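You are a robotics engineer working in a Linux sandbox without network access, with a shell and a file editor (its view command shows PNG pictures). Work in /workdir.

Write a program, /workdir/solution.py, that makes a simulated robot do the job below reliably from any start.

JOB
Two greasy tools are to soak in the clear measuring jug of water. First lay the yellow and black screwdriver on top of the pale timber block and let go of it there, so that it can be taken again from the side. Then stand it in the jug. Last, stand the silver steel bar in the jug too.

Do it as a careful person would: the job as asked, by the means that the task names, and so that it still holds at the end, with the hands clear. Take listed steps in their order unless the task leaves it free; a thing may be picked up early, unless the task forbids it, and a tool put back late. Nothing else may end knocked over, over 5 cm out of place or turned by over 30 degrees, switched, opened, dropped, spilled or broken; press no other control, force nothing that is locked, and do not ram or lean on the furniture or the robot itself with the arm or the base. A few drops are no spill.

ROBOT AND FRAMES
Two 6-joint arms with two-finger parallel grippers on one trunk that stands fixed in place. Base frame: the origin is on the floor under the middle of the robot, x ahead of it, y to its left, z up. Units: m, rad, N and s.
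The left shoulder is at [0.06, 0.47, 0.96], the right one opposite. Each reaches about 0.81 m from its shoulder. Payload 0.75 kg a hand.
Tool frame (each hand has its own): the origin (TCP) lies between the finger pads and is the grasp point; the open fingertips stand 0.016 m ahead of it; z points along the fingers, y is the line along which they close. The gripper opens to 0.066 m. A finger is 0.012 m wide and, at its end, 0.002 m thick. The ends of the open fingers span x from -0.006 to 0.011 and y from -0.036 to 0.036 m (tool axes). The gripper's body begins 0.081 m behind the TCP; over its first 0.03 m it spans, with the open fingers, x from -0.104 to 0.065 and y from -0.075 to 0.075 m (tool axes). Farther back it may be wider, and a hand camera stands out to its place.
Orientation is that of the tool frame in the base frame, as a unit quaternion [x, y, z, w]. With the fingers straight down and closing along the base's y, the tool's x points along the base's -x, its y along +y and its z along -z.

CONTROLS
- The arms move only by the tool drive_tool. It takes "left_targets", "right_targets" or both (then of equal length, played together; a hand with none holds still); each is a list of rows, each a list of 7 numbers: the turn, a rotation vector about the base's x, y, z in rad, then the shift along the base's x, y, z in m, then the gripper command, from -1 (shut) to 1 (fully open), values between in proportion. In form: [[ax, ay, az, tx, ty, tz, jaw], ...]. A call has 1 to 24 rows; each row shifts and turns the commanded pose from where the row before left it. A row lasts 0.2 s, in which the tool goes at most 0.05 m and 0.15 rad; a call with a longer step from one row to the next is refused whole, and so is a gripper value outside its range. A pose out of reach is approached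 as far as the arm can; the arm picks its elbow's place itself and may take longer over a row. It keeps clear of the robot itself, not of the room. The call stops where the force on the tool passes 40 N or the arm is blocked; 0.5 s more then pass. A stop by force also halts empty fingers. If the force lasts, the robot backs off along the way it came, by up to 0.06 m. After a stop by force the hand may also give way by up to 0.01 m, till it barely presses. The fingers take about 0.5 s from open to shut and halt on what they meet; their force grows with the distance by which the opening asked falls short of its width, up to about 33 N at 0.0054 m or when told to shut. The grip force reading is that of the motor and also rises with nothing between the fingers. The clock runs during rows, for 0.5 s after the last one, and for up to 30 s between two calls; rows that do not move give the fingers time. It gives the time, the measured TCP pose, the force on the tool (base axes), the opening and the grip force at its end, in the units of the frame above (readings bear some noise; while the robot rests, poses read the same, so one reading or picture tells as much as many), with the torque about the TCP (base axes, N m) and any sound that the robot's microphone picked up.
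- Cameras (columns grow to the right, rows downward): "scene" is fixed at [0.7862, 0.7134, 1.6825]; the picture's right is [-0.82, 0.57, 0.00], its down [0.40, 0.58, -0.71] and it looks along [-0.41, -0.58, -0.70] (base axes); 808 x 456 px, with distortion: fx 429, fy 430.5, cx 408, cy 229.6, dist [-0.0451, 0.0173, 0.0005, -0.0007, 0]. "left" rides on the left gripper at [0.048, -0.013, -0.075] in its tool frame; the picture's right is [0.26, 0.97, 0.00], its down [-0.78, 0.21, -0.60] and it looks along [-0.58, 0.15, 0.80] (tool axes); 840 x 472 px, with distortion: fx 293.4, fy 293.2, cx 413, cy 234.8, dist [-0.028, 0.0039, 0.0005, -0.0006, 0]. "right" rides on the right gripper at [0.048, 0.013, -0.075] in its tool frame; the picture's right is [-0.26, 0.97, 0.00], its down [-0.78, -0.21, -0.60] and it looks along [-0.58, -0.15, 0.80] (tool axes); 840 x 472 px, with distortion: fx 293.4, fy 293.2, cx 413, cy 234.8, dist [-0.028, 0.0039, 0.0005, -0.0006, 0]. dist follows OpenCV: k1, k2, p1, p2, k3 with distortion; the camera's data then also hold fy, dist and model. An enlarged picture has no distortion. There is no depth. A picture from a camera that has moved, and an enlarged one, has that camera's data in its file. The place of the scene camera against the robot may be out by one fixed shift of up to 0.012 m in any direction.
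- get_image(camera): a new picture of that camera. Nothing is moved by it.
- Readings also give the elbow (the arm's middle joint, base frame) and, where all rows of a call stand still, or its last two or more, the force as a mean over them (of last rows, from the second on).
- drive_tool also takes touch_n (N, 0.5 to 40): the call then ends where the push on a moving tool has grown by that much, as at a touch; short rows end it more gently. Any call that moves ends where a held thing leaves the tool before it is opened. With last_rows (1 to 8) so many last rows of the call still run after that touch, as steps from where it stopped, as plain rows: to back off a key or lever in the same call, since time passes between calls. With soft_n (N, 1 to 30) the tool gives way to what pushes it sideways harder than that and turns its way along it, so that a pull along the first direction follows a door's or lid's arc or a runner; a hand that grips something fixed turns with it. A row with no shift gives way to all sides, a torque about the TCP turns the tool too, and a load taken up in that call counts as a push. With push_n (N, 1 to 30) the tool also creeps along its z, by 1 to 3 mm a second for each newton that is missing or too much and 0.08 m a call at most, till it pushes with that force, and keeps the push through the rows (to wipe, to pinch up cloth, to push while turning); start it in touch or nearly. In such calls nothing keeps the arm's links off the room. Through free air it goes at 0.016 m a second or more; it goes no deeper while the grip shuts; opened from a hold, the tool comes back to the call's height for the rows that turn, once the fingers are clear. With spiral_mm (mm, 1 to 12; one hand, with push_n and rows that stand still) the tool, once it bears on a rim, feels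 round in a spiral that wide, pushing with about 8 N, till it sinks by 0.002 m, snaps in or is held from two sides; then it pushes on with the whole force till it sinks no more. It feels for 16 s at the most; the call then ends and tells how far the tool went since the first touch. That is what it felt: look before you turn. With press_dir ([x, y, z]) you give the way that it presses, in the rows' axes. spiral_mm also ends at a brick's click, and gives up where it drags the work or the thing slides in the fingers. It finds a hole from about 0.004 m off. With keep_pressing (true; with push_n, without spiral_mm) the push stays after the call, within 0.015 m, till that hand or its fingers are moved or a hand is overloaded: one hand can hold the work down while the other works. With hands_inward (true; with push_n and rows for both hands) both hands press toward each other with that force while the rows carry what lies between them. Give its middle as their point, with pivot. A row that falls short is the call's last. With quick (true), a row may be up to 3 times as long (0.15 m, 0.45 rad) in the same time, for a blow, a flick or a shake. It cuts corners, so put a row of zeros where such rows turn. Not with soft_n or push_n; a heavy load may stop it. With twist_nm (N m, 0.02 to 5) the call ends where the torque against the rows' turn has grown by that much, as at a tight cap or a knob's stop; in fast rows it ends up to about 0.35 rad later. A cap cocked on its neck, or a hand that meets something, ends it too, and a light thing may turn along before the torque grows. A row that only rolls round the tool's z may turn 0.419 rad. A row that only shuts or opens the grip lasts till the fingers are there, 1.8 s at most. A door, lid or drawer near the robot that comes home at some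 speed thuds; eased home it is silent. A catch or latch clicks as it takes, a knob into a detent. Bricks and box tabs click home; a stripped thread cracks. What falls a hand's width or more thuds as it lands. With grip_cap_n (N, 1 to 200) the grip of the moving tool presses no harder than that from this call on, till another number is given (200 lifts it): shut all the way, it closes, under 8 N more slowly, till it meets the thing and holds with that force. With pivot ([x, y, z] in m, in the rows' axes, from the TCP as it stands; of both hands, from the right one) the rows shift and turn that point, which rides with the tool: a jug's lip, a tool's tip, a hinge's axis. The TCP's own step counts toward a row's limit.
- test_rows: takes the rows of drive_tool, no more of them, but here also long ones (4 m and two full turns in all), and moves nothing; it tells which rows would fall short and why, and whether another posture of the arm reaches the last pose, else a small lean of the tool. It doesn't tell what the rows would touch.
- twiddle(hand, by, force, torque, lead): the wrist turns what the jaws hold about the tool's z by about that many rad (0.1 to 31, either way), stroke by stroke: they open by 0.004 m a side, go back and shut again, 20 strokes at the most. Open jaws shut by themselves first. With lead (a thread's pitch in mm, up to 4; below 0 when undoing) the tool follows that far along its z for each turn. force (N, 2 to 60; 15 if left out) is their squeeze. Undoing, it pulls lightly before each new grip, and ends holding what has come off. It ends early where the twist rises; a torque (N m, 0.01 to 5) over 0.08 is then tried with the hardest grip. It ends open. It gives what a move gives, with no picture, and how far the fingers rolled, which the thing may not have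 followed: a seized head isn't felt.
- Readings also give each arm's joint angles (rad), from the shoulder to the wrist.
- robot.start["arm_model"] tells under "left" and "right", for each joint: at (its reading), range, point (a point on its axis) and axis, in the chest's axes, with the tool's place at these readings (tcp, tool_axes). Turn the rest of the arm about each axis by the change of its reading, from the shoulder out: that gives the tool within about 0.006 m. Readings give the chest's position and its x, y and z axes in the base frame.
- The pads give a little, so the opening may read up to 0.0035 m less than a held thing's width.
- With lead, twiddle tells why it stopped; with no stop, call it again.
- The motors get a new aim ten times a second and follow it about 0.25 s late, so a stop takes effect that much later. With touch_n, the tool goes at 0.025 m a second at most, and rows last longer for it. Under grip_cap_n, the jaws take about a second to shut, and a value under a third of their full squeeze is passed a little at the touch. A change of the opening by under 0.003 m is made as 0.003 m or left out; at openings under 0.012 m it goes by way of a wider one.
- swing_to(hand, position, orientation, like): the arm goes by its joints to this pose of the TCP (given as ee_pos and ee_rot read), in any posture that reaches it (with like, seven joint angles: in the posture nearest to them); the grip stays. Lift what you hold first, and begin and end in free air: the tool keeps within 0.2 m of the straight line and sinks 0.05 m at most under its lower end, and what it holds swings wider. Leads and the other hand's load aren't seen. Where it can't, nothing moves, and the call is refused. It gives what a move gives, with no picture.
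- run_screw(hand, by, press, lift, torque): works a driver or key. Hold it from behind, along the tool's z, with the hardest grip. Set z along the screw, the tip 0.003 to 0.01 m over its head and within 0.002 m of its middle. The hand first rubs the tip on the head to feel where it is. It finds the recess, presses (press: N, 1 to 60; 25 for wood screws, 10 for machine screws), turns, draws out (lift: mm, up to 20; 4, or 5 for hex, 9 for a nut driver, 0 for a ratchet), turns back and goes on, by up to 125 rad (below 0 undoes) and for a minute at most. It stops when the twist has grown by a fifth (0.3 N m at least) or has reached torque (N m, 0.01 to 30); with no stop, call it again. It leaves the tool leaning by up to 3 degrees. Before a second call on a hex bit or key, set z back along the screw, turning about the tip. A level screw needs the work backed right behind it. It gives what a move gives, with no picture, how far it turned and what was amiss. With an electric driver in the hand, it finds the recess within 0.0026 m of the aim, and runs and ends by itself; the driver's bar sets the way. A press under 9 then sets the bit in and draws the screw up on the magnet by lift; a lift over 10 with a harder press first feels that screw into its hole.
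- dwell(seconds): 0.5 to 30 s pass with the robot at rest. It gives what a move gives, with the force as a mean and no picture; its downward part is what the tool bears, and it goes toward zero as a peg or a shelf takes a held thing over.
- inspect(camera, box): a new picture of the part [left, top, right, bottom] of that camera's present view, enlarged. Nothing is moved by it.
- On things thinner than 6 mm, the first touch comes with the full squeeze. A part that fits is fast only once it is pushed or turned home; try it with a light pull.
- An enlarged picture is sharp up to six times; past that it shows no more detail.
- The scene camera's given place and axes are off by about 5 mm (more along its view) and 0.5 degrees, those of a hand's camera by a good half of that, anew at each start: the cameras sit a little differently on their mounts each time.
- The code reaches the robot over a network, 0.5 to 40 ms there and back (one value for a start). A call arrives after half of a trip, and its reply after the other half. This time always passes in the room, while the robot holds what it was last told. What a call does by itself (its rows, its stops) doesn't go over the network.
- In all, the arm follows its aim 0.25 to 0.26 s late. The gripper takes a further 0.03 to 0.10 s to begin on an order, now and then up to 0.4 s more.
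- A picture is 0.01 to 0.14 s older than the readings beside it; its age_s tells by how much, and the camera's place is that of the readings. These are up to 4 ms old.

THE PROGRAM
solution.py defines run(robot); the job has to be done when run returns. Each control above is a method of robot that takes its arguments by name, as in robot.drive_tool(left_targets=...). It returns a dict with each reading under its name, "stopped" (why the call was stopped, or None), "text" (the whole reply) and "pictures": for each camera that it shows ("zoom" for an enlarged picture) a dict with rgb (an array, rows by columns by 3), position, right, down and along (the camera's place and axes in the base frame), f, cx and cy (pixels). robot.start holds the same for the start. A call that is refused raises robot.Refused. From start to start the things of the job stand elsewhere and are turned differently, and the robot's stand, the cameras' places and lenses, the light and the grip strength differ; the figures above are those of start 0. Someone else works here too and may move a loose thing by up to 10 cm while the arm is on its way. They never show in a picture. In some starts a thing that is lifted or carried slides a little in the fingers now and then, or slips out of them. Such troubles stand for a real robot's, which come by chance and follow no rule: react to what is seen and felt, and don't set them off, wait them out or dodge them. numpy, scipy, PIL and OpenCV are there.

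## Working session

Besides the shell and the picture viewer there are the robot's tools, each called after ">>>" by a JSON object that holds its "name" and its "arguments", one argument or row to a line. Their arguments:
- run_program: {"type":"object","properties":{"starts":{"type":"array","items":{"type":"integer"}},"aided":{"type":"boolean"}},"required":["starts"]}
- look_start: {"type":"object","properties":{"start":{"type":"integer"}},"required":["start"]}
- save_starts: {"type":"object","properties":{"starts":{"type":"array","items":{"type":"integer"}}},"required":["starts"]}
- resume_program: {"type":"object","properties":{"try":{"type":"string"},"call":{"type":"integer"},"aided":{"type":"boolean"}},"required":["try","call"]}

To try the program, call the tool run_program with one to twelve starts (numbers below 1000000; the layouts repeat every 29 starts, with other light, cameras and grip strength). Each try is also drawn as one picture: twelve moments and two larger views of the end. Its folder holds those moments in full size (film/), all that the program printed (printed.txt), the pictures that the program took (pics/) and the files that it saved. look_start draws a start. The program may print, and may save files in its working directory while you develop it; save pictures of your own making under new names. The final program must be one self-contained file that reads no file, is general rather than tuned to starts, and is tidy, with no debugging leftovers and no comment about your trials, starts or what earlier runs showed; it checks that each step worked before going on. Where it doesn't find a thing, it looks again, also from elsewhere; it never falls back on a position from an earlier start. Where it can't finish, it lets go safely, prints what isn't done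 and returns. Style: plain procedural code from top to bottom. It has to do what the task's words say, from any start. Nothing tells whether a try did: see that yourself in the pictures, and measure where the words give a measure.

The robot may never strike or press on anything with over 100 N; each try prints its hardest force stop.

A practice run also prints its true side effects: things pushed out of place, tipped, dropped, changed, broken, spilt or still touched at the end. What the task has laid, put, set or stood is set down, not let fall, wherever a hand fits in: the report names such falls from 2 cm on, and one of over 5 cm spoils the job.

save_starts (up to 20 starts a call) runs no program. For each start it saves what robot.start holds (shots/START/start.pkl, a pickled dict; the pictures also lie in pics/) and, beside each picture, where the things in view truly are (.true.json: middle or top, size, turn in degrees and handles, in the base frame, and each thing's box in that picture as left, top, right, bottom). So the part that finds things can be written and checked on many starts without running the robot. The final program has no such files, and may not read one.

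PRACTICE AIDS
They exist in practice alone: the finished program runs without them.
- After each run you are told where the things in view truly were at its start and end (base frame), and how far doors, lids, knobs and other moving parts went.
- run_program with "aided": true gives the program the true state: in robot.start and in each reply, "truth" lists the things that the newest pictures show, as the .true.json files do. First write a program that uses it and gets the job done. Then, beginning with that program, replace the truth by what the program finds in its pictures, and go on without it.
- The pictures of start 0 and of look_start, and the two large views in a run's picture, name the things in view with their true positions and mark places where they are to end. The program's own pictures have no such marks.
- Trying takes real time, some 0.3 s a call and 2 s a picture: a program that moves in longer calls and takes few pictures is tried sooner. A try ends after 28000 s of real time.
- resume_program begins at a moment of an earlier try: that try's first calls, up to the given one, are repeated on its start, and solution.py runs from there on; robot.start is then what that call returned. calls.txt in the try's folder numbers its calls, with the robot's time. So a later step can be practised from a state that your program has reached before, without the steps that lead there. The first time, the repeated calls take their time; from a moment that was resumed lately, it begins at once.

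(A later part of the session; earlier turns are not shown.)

```bash
cd /workdir && cat src/4_cam.py src/5_block.py
```

```text
# ---------------------------------------------------------------- pictures


def picture_axes(picture):
    return np.stack([picture["right"], picture["down"], picture["along"]], 1)


def corrected_mount(camera):
    """Place and axes of a camera: in the base frame for the scene's, in the tool frame for a hand's."""
    place, axes = W.mount[camera]
    return place + W.fixes[camera][:3], Rotation.from_rotvec(W.fixes[camera][3:]).as_matrix() @ axes


def camera_pose(camera, readings):
    """Place and axes of a camera at these readings of the arms' joints."""
    place, axes = corrected_mount(camera)
    if camera == "scene":
        return place, axes
    p, R, _ = forward(camera, readings[camera] + W.offsets[camera])
    return p + R @ place, R @ axes


def outline_of(view, corners):
    return cv2.convexHull(project(view, corners).reshape(-1, 2).astype(np.int32))


def place_view(view):
    """Give a view its camera's calibrated pose, and for each pixel the depth up to which the robot leaves it free."""
    view.place, view.axes = camera_pose(view.camera, view.joints)
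    ring = heading(np.arange(0, 6.2, 0.52)) @ view.axes.T
    parts = []
    for hand in HANDS:
        p, R, elbow = forward(hand, view.joints[hand] + W.offsets[hand])
        for depths in (FINGER[:2, 0], FINGER[1:, 0]):
            parts += [corners for corners in p + finger_points(view.gaps[hand], depths) @ R.T
                      if hand == view.camera or depth_of(view, corners).min() > 0.02]
        if hand != view.camera:
            links = np.linspace([W.shoulder[hand] - 0.1 * UP, elbow], [elbow, p - WRIST_TO_TCP * R[:, 2]], 12)
            centres = np.concatenate([p + HAND_BALLS[:, :3] @ R.T, links.reshape(-1, 3)])
            radii = np.r_[HAND_BALLS[:, 3], np.full(24, 0.035)]
            parts += [centre + radius * ring for centre, radius in zip(centres, radii) if depth_of(view, centre) > 0.06]
    free = np.full(view.rgb.shape[:2], 3, np.float32)
    for corners in sorted(parts, key=lambda part: -depth_of(view, part).min()):
        cv2.fillConvexPoly(free, outline_of(view, corners), depth_of(view, corners).min())
    view.free = cv2.erode(free, np.ones((7, 7), np.uint8), borderValue=0)
    return view


def ramp(values, zero, one):
    return np.clip((values - zero) / (one - zero), 0, 1)


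def tints(rgb):
    """Red against green and green against blue, whatever the brightness."""
    return -np.diff(np.log(rgb.astype(np.float32) + 10), axis=-1)


def colour_cast(rgb):
    """The tints that grey things have in a camera's pictures."""
    tint = tints(rgb)[(rgb.min(-1) > 50) & (rgb.max(-1) < 245)]
    return np.median(tint[tint.sum(1) < np.percentile(tint.sum(1), 25) + 0.2], 0)


def add_colours(view):
    """Give a view maps, from 0 to 1, of the colours that things are told by."""
    view.light = view.rgb.astype(np.float32) / 255
    view.edges, view.busy = edge_maps(view.light)
    view.tint = cv2.GaussianBlur(tints(view.rgb), (0, 0), 0.8) - W.cast[view.camera]
    red, green = view.tint[..., 0], view.tint[..., 1]
    view.yellow = ramp(green, 0.33, 0.5) * ramp(np.abs(red - 0.1), 0.3, 0.2)
    view.dark = ramp(view.light.max(-1), 0.7, 0.4) * ramp(length(view.tint), 0.35, 0.2)
    view.wood = ramp(red + green, 0.1, 0.25) * ramp(green, 0.55, 0.4) * ramp(red, 0.5, 0.35) * ramp(red, -0.08, 0.0)
    return view


def edge_maps(light):
    """The direction of edges, as vectors of twice their angle and up to 1 long, and their strength from 0 to 1."""
    soft = cv2.GaussianBlur(light, (0, 0), 0.8)
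    gx, gy = cv2.Sobel(soft, -1, 1, 0), cv2.Sobel(soft, -1, 0, 1)
    tensor = cv2.GaussianBlur(np.stack([dot(gy, gy) - dot(gx, gx), -2 * dot(gx, gy), dot(gx, gx) + dot(gy, gy)], -1), (0, 0), 1.2)
    faint = 0.004 + 5 * np.percentile(tensor[..., 2][(light.max(-1) > 0.3) & (light.max(-1) < 0.95)], 30)
    return tensor[..., :2] / (tensor[..., 2:] + faint), ramp(np.log1p(tensor[..., 2] / faint), 0.2, 4.5)


def make_view(camera, picture):
    view = SimpleNamespace(camera=camera, rgb=np.asarray(picture["rgb"]), dist=picture.get("dist"),
                           focal=np.array([picture["f"], picture.get("fy", picture["f"])]),
                           middle=np.array([picture["cx"], picture["cy"]]),
                           joints={hand: read_joints(hand) for hand in HANDS},
                           gaps={hand: opening(hand) for hand in HANDS})
    if camera != "scene":
        R = picture_axes(picture) @ W.mount[camera][1].T
        view.joints[camera] = read_joints(camera, picture["position"] - R @ W.mount[camera][0], R)
    return add_colours(place_view(view))


def depth_of(view, points):
    return (points - view.place) @ view.axes[:, 2]


def project(view, points):
    """Pixels at which points appear."""
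    local = (points - view.place) @ view.axes
    xy = np.clip(local[..., :2] / np.maximum(local[..., 2:], 0.004), -8, 8)
    if view.dist is not None:
        k1, k2, p1, p2 = view.dist[:4]
        square = np.minimum(dot(xy, xy), 4)[..., None]
        xy = xy * (1 + k1 * square + k2 * square ** 2 + 2 * (xy @ [p2, p1])[..., None]) + square * [p2, p1]
    return xy * view.focal + view.middle


def sample(image, pixels):
    """Values of an image at pixels of any shape; 0 outside it."""
    flat = pixels.reshape(-1, 2).astype(np.float32)
    padded = np.concatenate([flat, np.zeros((1024 - len(flat) % 1024, 2), np.float32)])
    values = cv2.remap(image, padded.reshape(-1, 1024, 2), None, cv2.INTER_LINEAR)
    return values.reshape((-1,) + image.shape[2:])[:len(flat)].reshape(pixels.shape[:-1] + image.shape[2:])


def look(camera, middle=None):
    """A new view from a camera: all of it, or the part round a point, enlarged to show millimetres."""
    if middle is not None:
        whole = W.whole[camera]
        whole.place, whole.axes = camera_pose(camera, {hand: read_joints(hand) for hand in HANDS})
        zoom = depth_of(whole, middle) / whole.focal[0] / PIXEL
        if zoom > 1.5:
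            size = np.array(whole.rgb.shape[1::-1])
            half = size / 2 / zoom
            centre = np.clip(project(whole, middle), half, size - half)
            reply = W.robot.inspect(camera=camera, box=[int(v) for v in np.r_[centre - half, centre + half]])
            return keep(make_view(camera, reply["pictures"]["zoom"]), reply)  # DEBUG
            return make_view(camera, reply["pictures"]["zoom"])
    reply = W.robot.get_image(camera=camera)
    return keep(make_view(camera, reply["pictures"][camera]), reply)  # DEBUG
    return make_view(camera, reply["pictures"][camera])


def viewpoints(hand, target, distance, coming):
    """Free postures from which a hand's camera sees the target past its fingers, and their lines of sight."""
    place, axes = W.mount[hand]
    bearing = yaw_of(target - W.shoulder[hand])
    R = facing(*grid(bearing + np.radians(np.arange(-60, 61, 20)), np.radians(np.arange(5, 100, 10)),
                     np.radians(np.arange(0, 360, 20))))
    sight = apply(R, unit(axes[:, 2] - 0.42 * axes[:, 1]))
    q = joints_for(hand, target - distance * sight - apply(R, place), R)
    good = joint_room(q) > 0.08
    for other in {joints, coming}:
        good[good] = clearance(hand, q[good], FULL_OPENING, other=other) > 0.045
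    return q[good], sight[good]



# ---------------------------------------------------------------- fitting models to pictures


def best_of(score, candidates, count=1):
    """The candidates that score highest."""
    scores = np.concatenate([score(part) for part in np.array_split(candidates, len(candidates) // 1500 + 1)])
    return candidates[np.argsort(-scores)[:count]]


def refine(score, guess, spread, rounds=8):
    """Improve a guess by random trials in a shrinking neighbourhood."""
    for k in range(rounds):
        trials = guess + W.random.normal(size=(150, len(guess))) * spread * 0.7 ** k
        guess = best_of(score, np.r_[[guess], trials])[0]
    return guess


def probe(view, image, points):
    """An image's values where points appear, and whether they are in plain sight."""
    pixels = project(view, points)
    return sample(image, pixels), sample(view.free, pixels) > np.abs(depth_of(view, points))


def edge_match(view, points, directions):
    """How well, from -1 to 1, the edges at points run in those directions, and whether the points are in plain sight."""
    field, seen = probe(view, view.edges, points)
    x, y = np.moveaxis(unit(project(view, points + 0.001 * directions) - project(view, points)), -1, 0)
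    return field[..., 0] * (x * x - y * y) + field[..., 1] * 2 * x * y, seen


def placed(places, points):
    """Points given about each of many places (x, y, yaw), in the base frame."""
    return points @ inverse(turn(2, places[..., 2])) + spot(places)[..., None, :]


# ---------------------------------------------------------------- the block, and calibration on it


def block_outline(view, places, count):
    """Points on the block's edges, the edges' directions, outward normals and whether they are on its outline."""
    middle, half = BLOCK_BOX.mean(0), np.ptp(BLOCK_BOX, axis=0) / 2 - BLOCK_BEVEL
    axis, first, second, along = grid(range(3), (-1, 1), (-1, 1), np.linspace(-1, 1, 2 * count + 1)[1::2])
    sides = np.eye(3)[(axis + 1) % 3] * first[:, None], np.eye(3)[(axis + 2) % 3] * second[:, None]
    points = placed(places, middle + half * (sides[0] + sides[1] + np.eye(3)[axis] * along[:, None]))
    edges, *sides = (v @ inverse(turn(2, places[..., 2])) for v in (np.eye(3)[axis], *sides))
    sight = points - view.place
    normals = unit(np.cross(edges, sight))
    normals *= np.sign(dot(normals, sides[0] + sides[1]))[..., None]
    return points, edges, normals, dot(sides[0], sight) * dot(sides[1], sight) < 0


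def block_score(view, places, width):
    """The share of the block's outline that has wood just inside it and none just outside."""
    points, _, normals, on_outline = block_outline(view, places, 4)
    inside, seen = probe(view, view.wood, points - width * normals)
    outside, _ = probe(view, view.wood, points + width * normals)
    return ((inside - outside) * (seen & on_outline)).sum(-1) / on_outline.sum(-1)


def spot_block(view):
    """The block's rough place in a view, or None."""
    x, y = grid(np.arange(0.1, 0.7, 0.01), np.arange(-0.4, 0.55, 0.01))
    wooden = probe(view, view.wood, np.c_[x, y, 0 * x + TABLE + 0.06][:, None] + 0.02 * heading(np.arange(6)))[0].mean(1) > 0.6
    if not wooden.any():
        return None
    k, yaw = grid(np.flatnonzero(wooden), np.arange(0, np.pi, 0.15))
    place = best_of(lambda places: block_score(view, places, 0.012), np.c_[x[k], y[k], yaw])[0]
    place = refine(lambda places: block_score(view, places, 0.004), place, [0.006, 0.006, 0.06], 5)
    return place if block_score(view, place, 0.012) > 0.4 else None


def block_edges(view, place, reach):
    """Look for the block's outline within reach of where it is expected.

    Gives points on the edges and the edges' directions, about the block, and the rays that they were seen along.
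    """
    points, edges, normals, on_outline = block_outline(view, place, 14)
    offsets = np.linspace(-1, 1, 61) * (reach + 0.003)
    across = points[:, None] + offsets[:, None] * normals[:, None]
    wood, seen = probe(view, view.wood, across)
    change = length(np.gradient(cv2.blur(probe(view, view.light, across)[0], (5, 1)), axis=1))
    step = cv2.filter2D(wood, -1, np.sign(-np.arange(-14.0, 15))[None] / 14, borderType=cv2.BORDER_REPLICATE)
    strength = np.maximum(step, 0) * change * cv2.erode(seen.astype(np.uint8), np.ones((1, 15), np.uint8))
    peak = strength.argmax(1)
    rows = np.arange(len(peak))
    good = on_outline & (seen.mean(1) > 0.7) & (step[rows, peak] > 0.25) & (np.abs(offsets[peak]) < reach)
    rays = unit(across[rows, peak] - view.place) @ view.axes
    return to_local(place, points[good]), edges[good] @ turn(2, place[2]), rays[good]


def edge_errors(camera_place, camera_axes, place, found):
    """The angles by which rays miss the block's edges."""
    points, edges, rays = found
    planes = unit(np.cross(edges @ turn(2, place[2]).T, from_local(place, points) - camera_place))
    return dot(planes, rays @ camera_axes.T)


def fit_block(views, place):
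    """The block's exact place in calibrated views."""
    for reach in (0.012, 0.004):
        found = [block_edges(view, place, reach) for view in views]
        place = least_squares(
            lambda x: np.concatenate([x - place] + [edge_errors(v.place, v.axes, x, f) / 0.002 for v, f in zip(views, found)]),
            place, loss="soft_l1").x
    return place


def fingertip_rays(views):
    """The rays along which a hand's camera sees the near corners of its open fingertips."""
    view = views[0]
    brightest = cv2.GaussianBlur(np.max([v.rgb.max(-1) for v in views], 0), (0, 0), 0.7)
    p, R, _ = forward(view.camera, view.joints[view.camera] + W.offsets[view.camera])
    x, y = grid(np.linspace(-0.012, 0.012, 97), np.linspace(-0.01, 0.01, 81))
    rays = []
    for corner in FINGERTIPS:
        points = p + (corner + np.c_[x, y * np.sign(corner[1]), 0 * x]) @ R.T
        patch = probe(view, brightest, points)[0].reshape(97, 81)
        dark = cv2.threshold(patch, 0, 1, cv2.THRESH_BINARY_INV + cv2.THRESH_OTSU)[1]
        _, labels, sizes, _ = cv2.connectedComponentsWithStats(dark)
        outward = np.where(labels.ravel() == 1 + sizes[1:, 4].argmax(), x - 0.6 * y, -1)
        rays.append(unit(points[outward > outward.max() - 0.0003].mean(0) - view.place) @ view.axes)
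    return np.array(rays)


def fingertip_errors(hand, rays):
    place, axes = corrected_mount(hand)
    return (unit(FINGERTIPS - place) @ axes - rays).ravel() / 0.003


def set_calibration(values):
    W.block, W.fixes["scene"] = values[:3], values[3:9]
    for hand, part in zip(HANDS, values[9:].reshape(2, 15)):
        W.offsets[hand], W.fixes[hand], W.shoulder[hand] = part[:6], part[6:12], W.stated_shoulder[hand] + part[12:]


def calibration_errors(values, views, found, tips):
    """For each view, how far the block's edges are from where these values put them, in units of their scatter."""
    set_calibration(values)
    errors = []
    for view, edges in zip(views, found):
        scatter = 0.005 if view.camera in HANDS else 0.001
        errors.append(edge_errors(*camera_pose(view.camera, view.joints), W.block, edges) / scatter)
    return errors + [fingertip_errors(hand, rays) for hand, rays in tips.items()]


def fit_calibration(views):
    """Fit the joints' offsets, the cameras' mounts and the block's place to views of the block.

    Tells whether all views agree on them.
    """
    for_arm = np.r_[0.02, 0.008, 0.008, 0.05, 0.03, 0.04, np.repeat([0.003, 0.004, 0.005], 3)]
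    likely = np.r_[np.ones(3), np.full(6, 0.007), for_arm, for_arm]
    values = first = np.r_[W.block, np.zeros(36)]
    for reach in (0.04, 0.02, 0.008, 0.004, 0.003):
        set_calibration(values)
        found = [block_edges(place_view(view), W.block, reach) for view in views]
        tips = {hand: fingertip_rays([v for v in views if v.camera == hand]) for hand in HANDS if reach < 0.01}
        values = least_squares(
            lambda x: np.r_[np.arcsinh(2 * np.concatenate(calibration_errors(x, views, found, tips))) / 2, (x - first) / likely],
            values, x_scale=0.01, max_nfev=12).x
    errors = calibration_errors(values, views, found, tips)
    W.errors = errors  # DEBUG
    for view in views:
        place_view(view)
    return all((np.abs(error) < 1).sum() >= 12 for error in errors[:len(views)])
```

```bash
cd /workdir && cat src/6_spot.py src/8_find.py
```

```text
# ---------------------------------------------------------------- telling the things in pictures


def seen_mean(values, seen):
    """The mean of the values that were seen; it fades where most were not."""
    return (values * seen).sum(-1) / np.maximum(seen.sum(-1), 0.6 * seen.shape[-1])


def panel_score(views, places):
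    points = spot(places, TABLE)[..., None, :] + PANEL_MARKS[:, :3]
    matches = []
    for view in views:
        tint, seen = probe(view, view.tint, points)
        matches.append(seen * ramp(dot(unit(tint), unit(PANEL_MARKS[:, 3:])), 0.75, 0.92) * ramp(length(tint), 0.2, 0.5))
    return (0.8 * np.max(matches, 0) + 0.2 * np.mean(matches, 0)).mean(-1)


def spot_panel(views):
    """The control panel's place, or None."""
    places = np.stack(grid(np.arange(0.35, 0.85, 0.003), np.arange(-0.1, 0.55, 0.003), 0.0), -1)
    place = np.median(best_of(lambda some: panel_score(views, some), places, 7), 0)
    note("panel", place, panel_score(views, place))  # DEBUG
    return place if panel_score(views, place) > 0.55 else None


def jug_score(view, places):
    """How well the water's edge, the rim, the near half of the foot and the two sides show."""
    axis = spot(places)[..., None, :]
    near = yaw_of(view.place - axis)
    parts = []
    for z, half_arc, count in ((JUG_WATER, 3.04, 30), (JUG_RIM, 3.0, 20), (TABLE + 0.001, 1.1, 9)):
        angles = near + np.linspace(-half_arc, half_arc, count)
        radius = jug_radius(z) + (-0.0015 if z == JUG_WATER else 0.001)
        parts.append(edge_match(view, axis + z * UP + radius * heading(angles), heading(angles + np.pi / 2)))
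    side, z = grid((-1, 1), np.linspace(TABLE + 0.015, JUG_RIM - 0.02, 7))
    outward = heading(near + side * np.arccos(np.minimum(0.056 / length((view.place - axis)[..., :2]), 1)))
    parts.append(edge_match(view, axis + z[:, None] * UP + (jug_radius(z)[:, None] + 0.001) * outward, UP + 0.055 * outward))
    return seen_mean(*np.concatenate(parts, -1))


def handle_score(view, places):
    """How well the jug's handle and spout show."""
    side, z = grid((-1, 1), np.linspace(TABLE + 0.025, TABLE + 0.11, 8))
    middles = placed(places, np.c_[0 * z + 0.096, 0 * z, z])
    across = unit(np.cross(UP, middles - view.place))
    half_width = 0.0105 - 0.004 * dot(across, heading(places[..., 2:])) ** 2
    handle = edge_match(view, middles + (side * half_width)[..., None] * across, UP)
    angles = np.linspace(-0.6, 0.6, 10)
    lip = placed(places, JUG_RIM * UP - (JUG_RADII[1] + spout_bulge(angles))[:, None] * heading(angles))
    return seen_mean(*np.concatenate([handle, edge_match(view, lip, unit(np.gradient(lip, axis=-2)))], -1))


def spot_jug(views, near=None, least=0.42):
    """The jug's place and the yaw of its handle, or None."""
    def score(places):
        return np.mean([jug_score(view, places) for view in views], 0)

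    middle, reach = ((0.5, -0.08), 0.34) if near is None else (near[:2], 0.14)
    places = middle + np.stack(grid(*[np.arange(-reach, reach, 0.004)] * 2), -1)
    place = refine(score, best_of(score, places)[0], 0.002, 4)
    note("jug", place, [round(float(jug_score(view, place)), 2) for view in views])  # DEBUG
    if score(place) < least:
        return None
    turned = np.stack(grid(*place, np.arange(0, 2 * np.pi, 0.02)), -1)
    return best_of(lambda some: np.sum([handle_score(view, some) for view in views], 0), turned)[0]


def through_water(view, points):
    """Where points in the jug seem to be when they are seen through the water's surface."""
    steep = unit(view.place - points)[..., 2:]
    return points + np.maximum(JUG_WATER - points[..., 2:], 0) * (1 - steep / np.sqrt(0.77 + steep ** 2)) * UP


def tool_score(view, name, middles, directions, doubt=0.45, wet=False):
    """How much a view looks like the tool at each of these places, about 1 at best.

    Hidden marks that would speak against the tool count with the weight of the doubt.
    """
    toward = view.place - middles
    side = unit(np.cross(directions, toward))
    axes = np.stack([directions + 0 * side, side, np.cross(side, directions)], -2)
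    total = 0
    for kind, weight, first, last, offsets in TOOLS[name].marks:
        s, offset, sign = grid(np.linspace(first, last, 3 + int((last - first) / 0.012)), offsets, (-1, 1))
        bulge = np.sqrt(np.maximum(np.interp(s, *TOOLS[name].profile) ** 2 - offset ** 2, 0))
        points = middles[..., None, :] + np.c_[s, sign * offset, bulge] @ axes
        if wet:
            points = through_water(view, points)
        if kind == "lengthwise":
            values, seen = edge_match(view, points, directions[..., None, :])
        else:
            values, seen = probe(view, getattr(view, kind), points)
        total = total + weight * np.where(seen, values, 0.4 if weight > 0 else doubt).mean(-1)
    return total


def newness(before, after, points):
    """How much, from 0 to 1, points have changed between two views from one place, and whether they are in plain sight."""
    (old, was_seen), (new, seen) = probe(before, before.light, points), probe(after, after.light, points)
    change = np.log((new + 0.1) / (old + 0.1))
    seen &= was_seen
    exposure = np.median(change[seen]) if seen.any() else 0
    return ramp(np.abs(change - exposure).mean(-1), 0.06, 0.16), seen


def arrival_score(before, after, name, middles, directions):
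    """How well, up to 1, what is new in a view has the tool's outline at each of these places."""
    along, radii = TOOLS[name].profile
    s, sign = grid(np.linspace(along[0] + 0.005, along[-1] - 0.005, 20), (-1, 1))
    axes = np.stack([directions, unit(np.cross(directions, after.place - middles))], -2)
    radius = np.interp(s, along, radii)
    lines = [middles[..., None, :] + np.c_[s, sign * offset] @ axes for offset in (0.2 * radius, 0.7 * radius, radius + 0.005)]
    inner, outer, beside = seen_mean(*newness(before, after, np.array(lines)))
    return (inner + outer) / 2 - beside


def as_lie(values):
    """A tool's middle and direction from x, y, z, yaw and dip."""
    return values[..., :3], heading(values[..., 3], values[..., 4])


def without(view, things):
    """A copy of a view in which these things, each given by its corners, count as hidden."""
    rest = SimpleNamespace(**{**vars(view), "free": view.free.copy()})
    for corners in things:
        if depth_of(view, corners).min() > 0.02:
            cv2.fillConvexPoly(rest.free, outline_of(view, corners), 0)
    return rest


def bare_table(view):
    """A view without the block, the jug and the furniture."""
    corners = np.stack(grid((0, 1), (0, 1), (0, 1)), -1), np.arange(3)
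    angle, z = grid(np.arange(0, 6.2, 0.4), (TABLE, JUG_RIM))
    things = [from_local(W.block, BLOCK_BOX[corners]), spot(W.jug, z) + jug_radius(z)[:, None] * heading(angle)]
    return without(view, things + [from_local(W.panel, box[corners]) for box in FURNITURE_BOXES[[0, 3]]])


def tool_guesses(view, name, level, near):
    """Places (x, y, z, yaw, dip) at which a view hints at the tool lying at that level."""
    low, high = W.panel[:2] + TABLE_AREA if near is None else (near[:2] - 0.16, near[:2] + 0.16)
    points = np.stack(grid(*map(np.arange, low + 0.015, high, (0.003, 0.003)), level + TOOLS[name].height), -1)
    if level > TABLE:
        points = points[box_distance(to_local(W.block, points), BLOCK_BOX) < 0.04]
    else:
        points = points[(furniture_distance(points) > 0) & (np.min([length(points - W.shoulder[h]) for h in HANDS], 0) < 0.68)]
    points = points[depth_of(view, points) / view.focal[0] < TOOLS[name].coarsest]
    hint, seen = probe(view, view.busy if name == "bar" else view.yellow, points)
    k, yaw = grid(np.flatnonzero(seen & (hint > 0.4)), np.arange(0, 2 * np.pi, 0.07))
    guesses = np.c_[points[k] + 0.01 * heading(yaw), yaw, 0 * yaw]
    if name == "bar":
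        for s in (-0.01, 0.045, -0.055):
            middles, directions = as_lie(guesses)
            guesses = guesses[edge_match(view, middles + s * directions, directions)[0] > 0.25]
    else:
        middles, directions = as_lie(guesses)
        guesses = guesses[probe(view, view.dark, middles - 0.045 * directions)[0] > 0.3]
    return guesses


def spot_tool(view, name, level, near=None):
    """The best match in a view for the tool lying at that level: its score and its lie."""
    if level == TABLE:
        view = bare_table(view)

    def score(values):
        return tool_score(view, name, *as_lie(values))

    guesses = tool_guesses(view, name, level, near)
    if not len(guesses):
        return 0.0, None
    guesses, matches = best_of(score, guesses, 2000), []
    while len(guesses) and len(matches) < 4:
        matches.append(refine(score, guesses[0], np.array([0.003, 0.003, 0, 0.04, 0]), 5))
        alike = (length(guesses[:, :2] - guesses[0, :2]) < 0.04) & (np.cos(guesses[:, 3] - guesses[0, 3]) > 0.8)
        guesses = guesses[~alike]
    W.matches = [(m, score(m)) for m in matches]  # DEBUG
    best = best_of(score, np.array(matches))[0]
    return score(best), as_lie(best)


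def standing_lie(name, values):
    """A tool's lie in the jug from its foot's place about the jug's middle, and the yaw and angle of its lean."""
    rising = heading(values[..., 2], values[..., 3] - np.pi / 2)
    return spot(W.jug, JUG_FLOOR) + spot(values) + TOOLS[name].profile[0][-1] * rising, -rising


def standing_guesses(name):
    """The ways for a tool to lean in the jug, as values for standing_lie."""
    feet = np.arange(-0.045, 0.046, 0.015)
    values = np.stack(grid(feet, feet, np.arange(0, 2 * np.pi, 0.05), 0.0), -1)
    values[:, 3] = leaning(name, spot(values), values[:, 2])
    return values[length(values[:, :2]) < 0.048]


def screwdriver_in_jug(views):
    """The best match for the screwdriver leaning in the jug: its score and its lie."""
    def score(values):
        return np.mean([tool_score(view, "screwdriver", *standing_lie("screwdriver", values), wet=True) for view in views], 0)

    guesses = best_of(score, standing_guesses("screwdriver"), 4)
    best = best_of(score, np.array([refine(score, guess, np.array([0.003, 0.003, 0.04, 0.025]), 5) for guess in guesses]))[0]
    return score(best), standing_lie("screwdriver", best)


def bar_in_jug(before, after, screwdriver_lies):
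    """The best match for the bar's upper part among what is new in the jug, the screwdriver aside: its score and its lie."""
    ring = heading(np.arange(0, 6.2, 0.52)) @ after.axes.T
    halves = np.concatenate([tool_balls("screwdriver", lie) for lie in screwdriver_lies]).reshape(-1, 7, 1, 4)
    after = without(after, through_water(after, halves[..., :3]) + (halves[..., 3:] + 0.007) * ring)
    middles, directions = standing_lie("bar", standing_guesses("bar"))
    side = np.cross(directions, unit(after.place - middles))
    s, offset = grid(np.linspace(-0.072, -0.02, 14), np.linspace(-0.004, 0.004, 5))
    points = through_water(after, middles[:, None] + np.c_[s, offset] @ np.stack([directions, unit(side)], 1))
    scores = seen_mean(*newness(before, after, points)) * ramp(length(side), -0.6, 0.4)
    return scores.max(), (middles[scores.argmax()], directions[scores.argmax()])


def score_near(view, name, lie, doubt):
    """The best score in a view for the tool within millimetres of this lie."""
    def score(values):
        return tool_score(view, name, *as_lie(values), doubt)

    return score(refine(score, np.r_[lie[0], yaw_of(lie[1]), 0.0], np.array([0.0015, 0.0015, 0, 0.015, 0]), 3))


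# ---------------------------------------------------------------- looking for the things


def hidden_share(places, points):
    """The share of the points that block, jug and furniture hide from each of these places."""
    rays = points[:, None] + np.linspace(0.06, 1, 40)[:, None] * (places[:, None] - points)[:, :, None]
    blocked = np.zeros(rays.shape[:-1], bool)
    if W.panel is not None:
        blocked |= (furniture_distance(rays) < 0) | (box_distance(to_local(W.block, rays), BLOCK_BOX) < 0.004)
    if W.jug is not None and length(points[0, :2] - W.jug[:2]) > JUG_RADII[1]:
        blocked |= jug_distance(rays) < 0.004
    return blocked.any(-1).mean(-1)


def framing_cost(hand, q, points):
    """How far the points lie outside the part of the hand's picture that the fingers leave free."""
    p, R, _ = forward(hand, q)
    local = ((points - p[:, None]) @ R - W.mount[hand][0]) @ W.mount[hand][1]
    return ramp(np.abs(local[..., 1] / local[..., 2] + 0.48), 0.15, 0.45).max(-1)


def view_from(hand, points, distance, liking, coming=joints):
    """A view of the points from a hand's camera, from about that distance.

    Liking rates postures and lines of sight; coming gives the posture that the other arm is about to take.
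    """
    found = [viewpoints(hand, points[0], distance + more, coming) + (more,) for more in (0, 0.05, 0.1, 0.17, 0.25, 0.35, 0.5, 0.65)]
    q = np.concatenate([postures for postures, _, _ in found])
    costs = np.concatenate([6 * more + 5 * hidden_share(points[0] - (distance + more) * sight, points) - liking(postures, sight)
                            for postures, sight, more in found])
    costs += 3 * framing_cost(hand, q, points) + strain(q) + 0.08 * np.abs(q - joints(hand)).sum(1)
    for goal in q[np.argsort(costs)[:8]]:
        if route(hand, joints(hand), goal):
            grip(hand, FULL_OPENING)
            travel(hand, goal)
            return look(hand, points[0])
    raise Trouble("the %s camera cannot be brought to look there" % hand)


def nearer_hand(point):
    return min(HANDS, key=lambda hand: length(W.shoulder[hand] - point))


def view_from_above(hand, points, distance, dip):
    """A view from a hand's camera that dips by about that angle, with the other arm out of the way."""
    park(OTHER[hand])
    return view_from(hand, points, distance, lambda q, sight: -2 * np.abs(np.arcsin(-sight[:, 2]) - dip))


def wide_views():
    """Views of the workplace, one after another: from the scene camera, then from the hands."""
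    yield look("scene")
    for y, dip in ((0.15, 1.0), (-0.15, 1.0), (0.35, 1.2), (-0.3, 1.2), (0.05, 0.7), (-0.05, 0.7)):
        point = np.array([0.5, y, TABLE + 0.05])
        yield view_from_above(nearer_hand(point), point[None], 0.42, dip)


def find_block():
    for view in wide_views():
        place = spot_block(view)
        if place is not None:
            return place
    raise Trouble("the block is not to be seen")


def find_panel():
    views = []
    for view in wide_views():
        views.append(view)
        place = spot_panel(views)
        if place is not None:
            return place
    raise Trouble("the control panel is not to be seen")


def find_jug():
    for view in wide_views():
        guess = spot_jug([view], least=0.2)
        if guess is not None:
            middle = spot(guess, JUG_WATER)
            views = [look("scene", middle), view_from_above("right", middle[None], 0.33, 0.9)]
            place = spot_jug(views, guess)
            if place is not None:
                return place
    raise Trouble("the jug is not to be seen")


def calibrate():
    """Look at the block from all cameras, and from each hand in four postures, and fit the calibration."""
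    middle = spot(W.block, BLOCK_BOX[:, 2].mean())
    for hand in HANDS:
        park(hand)
    views = [look("scene", middle)]
    for hand in HANDS:
        for roll, dip in ((2.4, 0.7), (0.8, 1.2), (-0.8, 0.6), (-2.4, 1.0)):
            views.append(view_from(hand, middle[None], 0.36, lambda q, sight: -np.abs(q[:, 5] - roll) - 0.5 * np.abs(q[:, 3])
                                   - 2 * np.abs(np.arcsin(-sight[:, 2]) - dip)))
        park(hand)
    if not fit_calibration(views):
        raise Trouble("the views of the block do not agree")


def survey():
    """Calibrate, and find what stands on the table."""
    W.block = W.panel = W.jug = None
    for hand in HANDS:
        anchor(hand)
        park(hand)
    W.block = find_block()
    W.tag = "calib"  # DEBUG
    calibrate()
    W.tag = "survey"  # DEBUG
    W.panel = find_panel()
    W.jug = find_jug()
    report("survey")  # DEBUG


def best_sighting(view, name, near=None):
    """The best match in a view for the tool lying on the table or on the block: its score and its lie."""
    return max((spot_tool(view, name, level, near) for level in (TABLE, BLOCK_TOP)), key=lambda found: found[0])


def close_look(hand, name, lie):
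    """The tool's exact lie as a hand's camera sees it from near, or None if it is not about there."""
    W.tag = "close " + name  # DEBUG
    for dip, least, within in ((1.57, 0.72, 0.04), (1.57, 0.72, 0.04), (1.1, 0.62, 0.008)):
        score, seen = best_sighting(view_from_above(hand, middle_and_ends(name, lie), 0.26, dip), name, lie[0])
        report("close", name, seen, score)  # DEBUG
        if score < 0.5:
            return None
        if score > least and length(seen[0] - lie[0]) < within:
            return seen
        lie = seen
    return None


def search_views(near):
    """Views in which a tool may show, one after another, beginning near that point."""
    x, y = grid((-0.22, 0.02), (-0.38, -0.12, 0.14, 0.4))
    tiles = spot(W.panel, TABLE) + np.c_[x, y, 0 * x]
    tiles = np.r_[[near], tiles[np.argsort(length(tiles - near))]]
    for tile in tiles:
        W.tag = "search"  # DEBUG
        yield look("scene", tile)
    for tile in tiles:
        W.tag = "search"  # DEBUG
        yield view_from_above(nearer_hand(tile), tile[None], 0.3, 1.45)


def locate(name, hand=None):
    """Find a tool that lies on the table or on the block, and measure its lie with that hand or the nearer one."""
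    near = W.last_seen[name]
    W.tools.pop(name, None)
    for each in HANDS:
        park(each)
    refuted = []
    for view in search_views(near):
        score, lie = best_sighting(view, name)
        report("sighting", name, lie, score)  # DEBUG
        if score > 0.55 and not any(length(lie[0] - point) < 0.03 for point in refuted):
            refuted.append(lie[0])
            lie = close_look(hand or nearer_hand(lie[0]), name, lie)
            if lie is not None:
                W.tools[name], W.last_seen[name] = lie, lie[0]
                return lie
    raise Trouble("the %s is not to be found" % name)


def stands_in_jug(name):
    """Look whether the tool stands in the jug, and note how."""
    W.tag = "standing " + name  # DEBUG
    middle = spot(W.jug, JUG_RIM - 0.01)
    for hand in HANDS:
        park(hand)
    views = [look("scene", middle), view_from_above(jug_hand(), middle[None], 0.26, 1.1)]
    place = spot_jug(views, W.jug)
    if place is not None:
        W.jug[:2] = place[:2]
    score, lie = screwdriver_in_jug(views)
    report("standing", "screwdriver", lie, score)  # DEBUG
    if name == "screwdriver":
        W.jug_view = views[0]
    else:
        score, lie = bar_in_jug(W.jug_view, views[0], [lie, W.tools["screwdriver"]])
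        report("standing", name, lie, score)  # DEBUG
    if score > TOOLS[name].least_in_jug:
        W.tools[name] = lie
    return score > TOOLS[name].least_in_jug


def watch(hand, q):
    """Views, from the other hand and from the scene camera, of where the held tool is in posture q."""
    p, R, _ = forward(hand, q)
    points = p + middle_and_ends(*W.held[hand]) @ R.T
    W.tag = "watch " + W.held[hand][0]  # DEBUG
    return [view_from(OTHER[hand], points, 0.42, lambda _, sight: 3 * np.abs(sight @ R[:, 1]) - 2 * sight[:, 2], lambda _: q),
            look("scene", points[0])]


def fit_hold(hand, views, before):
    """By which angle and length the held tool has turned and slid, judging by these views and the earlier ones."""
    name, lie = W.held[hand]
    p, R = pose(hand)
    turned = np.stack(grid(np.radians(np.arange(-111, 112, 1.5)), 0.0))
    slid = np.stack(grid(np.radians(np.arange(-30, 31, 2)), np.outer((-1, 1), np.arange(0.016, 0.1, 0.008))))
    angle, slide = np.c_[turned, slid]
    middles, directions = (v @ R.T for v in shifted_hold(lie, angle, slide))
    aside, onward = (v[:, None, None] for v in grid(np.linspace(-0.006, 0.006, 9), (-0.004, 0, 0.004)))
    scores = -0.1 * ramp(np.abs(angle), 0, 0.15) - 0.2 * np.abs(angle) - 0.4 * (slide != 0)
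    for view, earlier in zip_longest(views, before):
        toward = unit(view.place - p - middles)
        side = np.cross(directions, toward)
        off = aside * (0.4 if view.camera == hand else 1)
        places = np.broadcast_arrays(p + middles + off * unit(side) + onward * directions, directions)
        parts = tool_score(view, name, *places, 0.1) - 0.3 - 8 * np.abs(off[..., 0])
        note("  view", view.number, "best %.2f at %.0f %.0f; as was %.2f" % (parts.max(), np.degrees(angle[parts.max(0).argmax()]), 1000 * slide[parts.max(0).argmax()], parts[:, 74].max()))  # DEBUG
        if earlier:
            parts += arrival_score(earlier, view, name, *places) - 0.15
            x = arrival_score(earlier, view, name, *places); note("  new ", view.number, "best %.2f at %.0f %.0f; as was %.2f" % (x.max(), np.degrees(angle[x.max(0).argmax()]), 1000 * slide[x.max(0).argmax()], x[:, 74].max()))  # DEBUG
        scores = scores + parts.max(0) * ramp(length(side), 0.3, 0.6) * (0.5 + 0.7 * np.abs(toward @ R[:, 1]))
    k = scores.argmax()
    W.margin = scores[k], scores[k] - scores[(np.abs(angle - angle[k]) > 0.2) | (slide != slide[k])].max()  # DEBUG
    report("hold %.0f %.0f margin %.2f" % (np.degrees(angle[k]), 1000 * slide[k], W.margin[1]), name, (p + middles[k], directions[k]), scores[k])  # DEBUG
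    return (angle[k], slide[k]) if scores[k] > 0.1 else (0.0, 0.0)


def check_hold(hand, before=()):
    """See with all cameras how the tool lies in the fingers. Tells whether it has moved in them."""
    name, lie = W.held[hand]
    p, R = pose(hand)
    W.tag = "hold " + name  # DEBUG
    views = [look(view.camera, p + R @ lie[0]) for view in before] or watch(hand, joints(hand))
    W.tag = "hold " + name; W.hold_views = [v.number for v in views], [v.number for v in before]  # DEBUG
    angle, slide = fit_hold(hand, views + [look(hand)], before)
    moved = abs(angle) > 0.12 or slide != 0
    if moved:
        W.held[hand] = (name, shifted_hold(lie, angle, slide))
    return moved


def check_places():
    """See that the block and the jug are still where they were, else note where they are now."""
    W.tag = "places"  # DEBUG
    block_view, jug_view = look("scene", spot(W.block, BLOCK_TOP)), look("scene", spot(W.jug, JUG_WATER))
    block, jug = spot_block(block_view), spot_jug([jug_view], W.jug)
    note("places", block, W.block, block_score(block_view, W.block, 0.008), jug, W.jug)  # DEBUG
    if block is not None and block_score(block_view, block, 0.008) > block_score(block_view, W.block, 0.008) + 0.15:
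        W.block = fit_block([block_view], block)
        raise Trouble("the block has been moved")
    if jug is not None and length(jug[:2] - W.jug[:2]) > 0.008:
        W.jug = jug
        raise Trouble("the jug has been moved")
```

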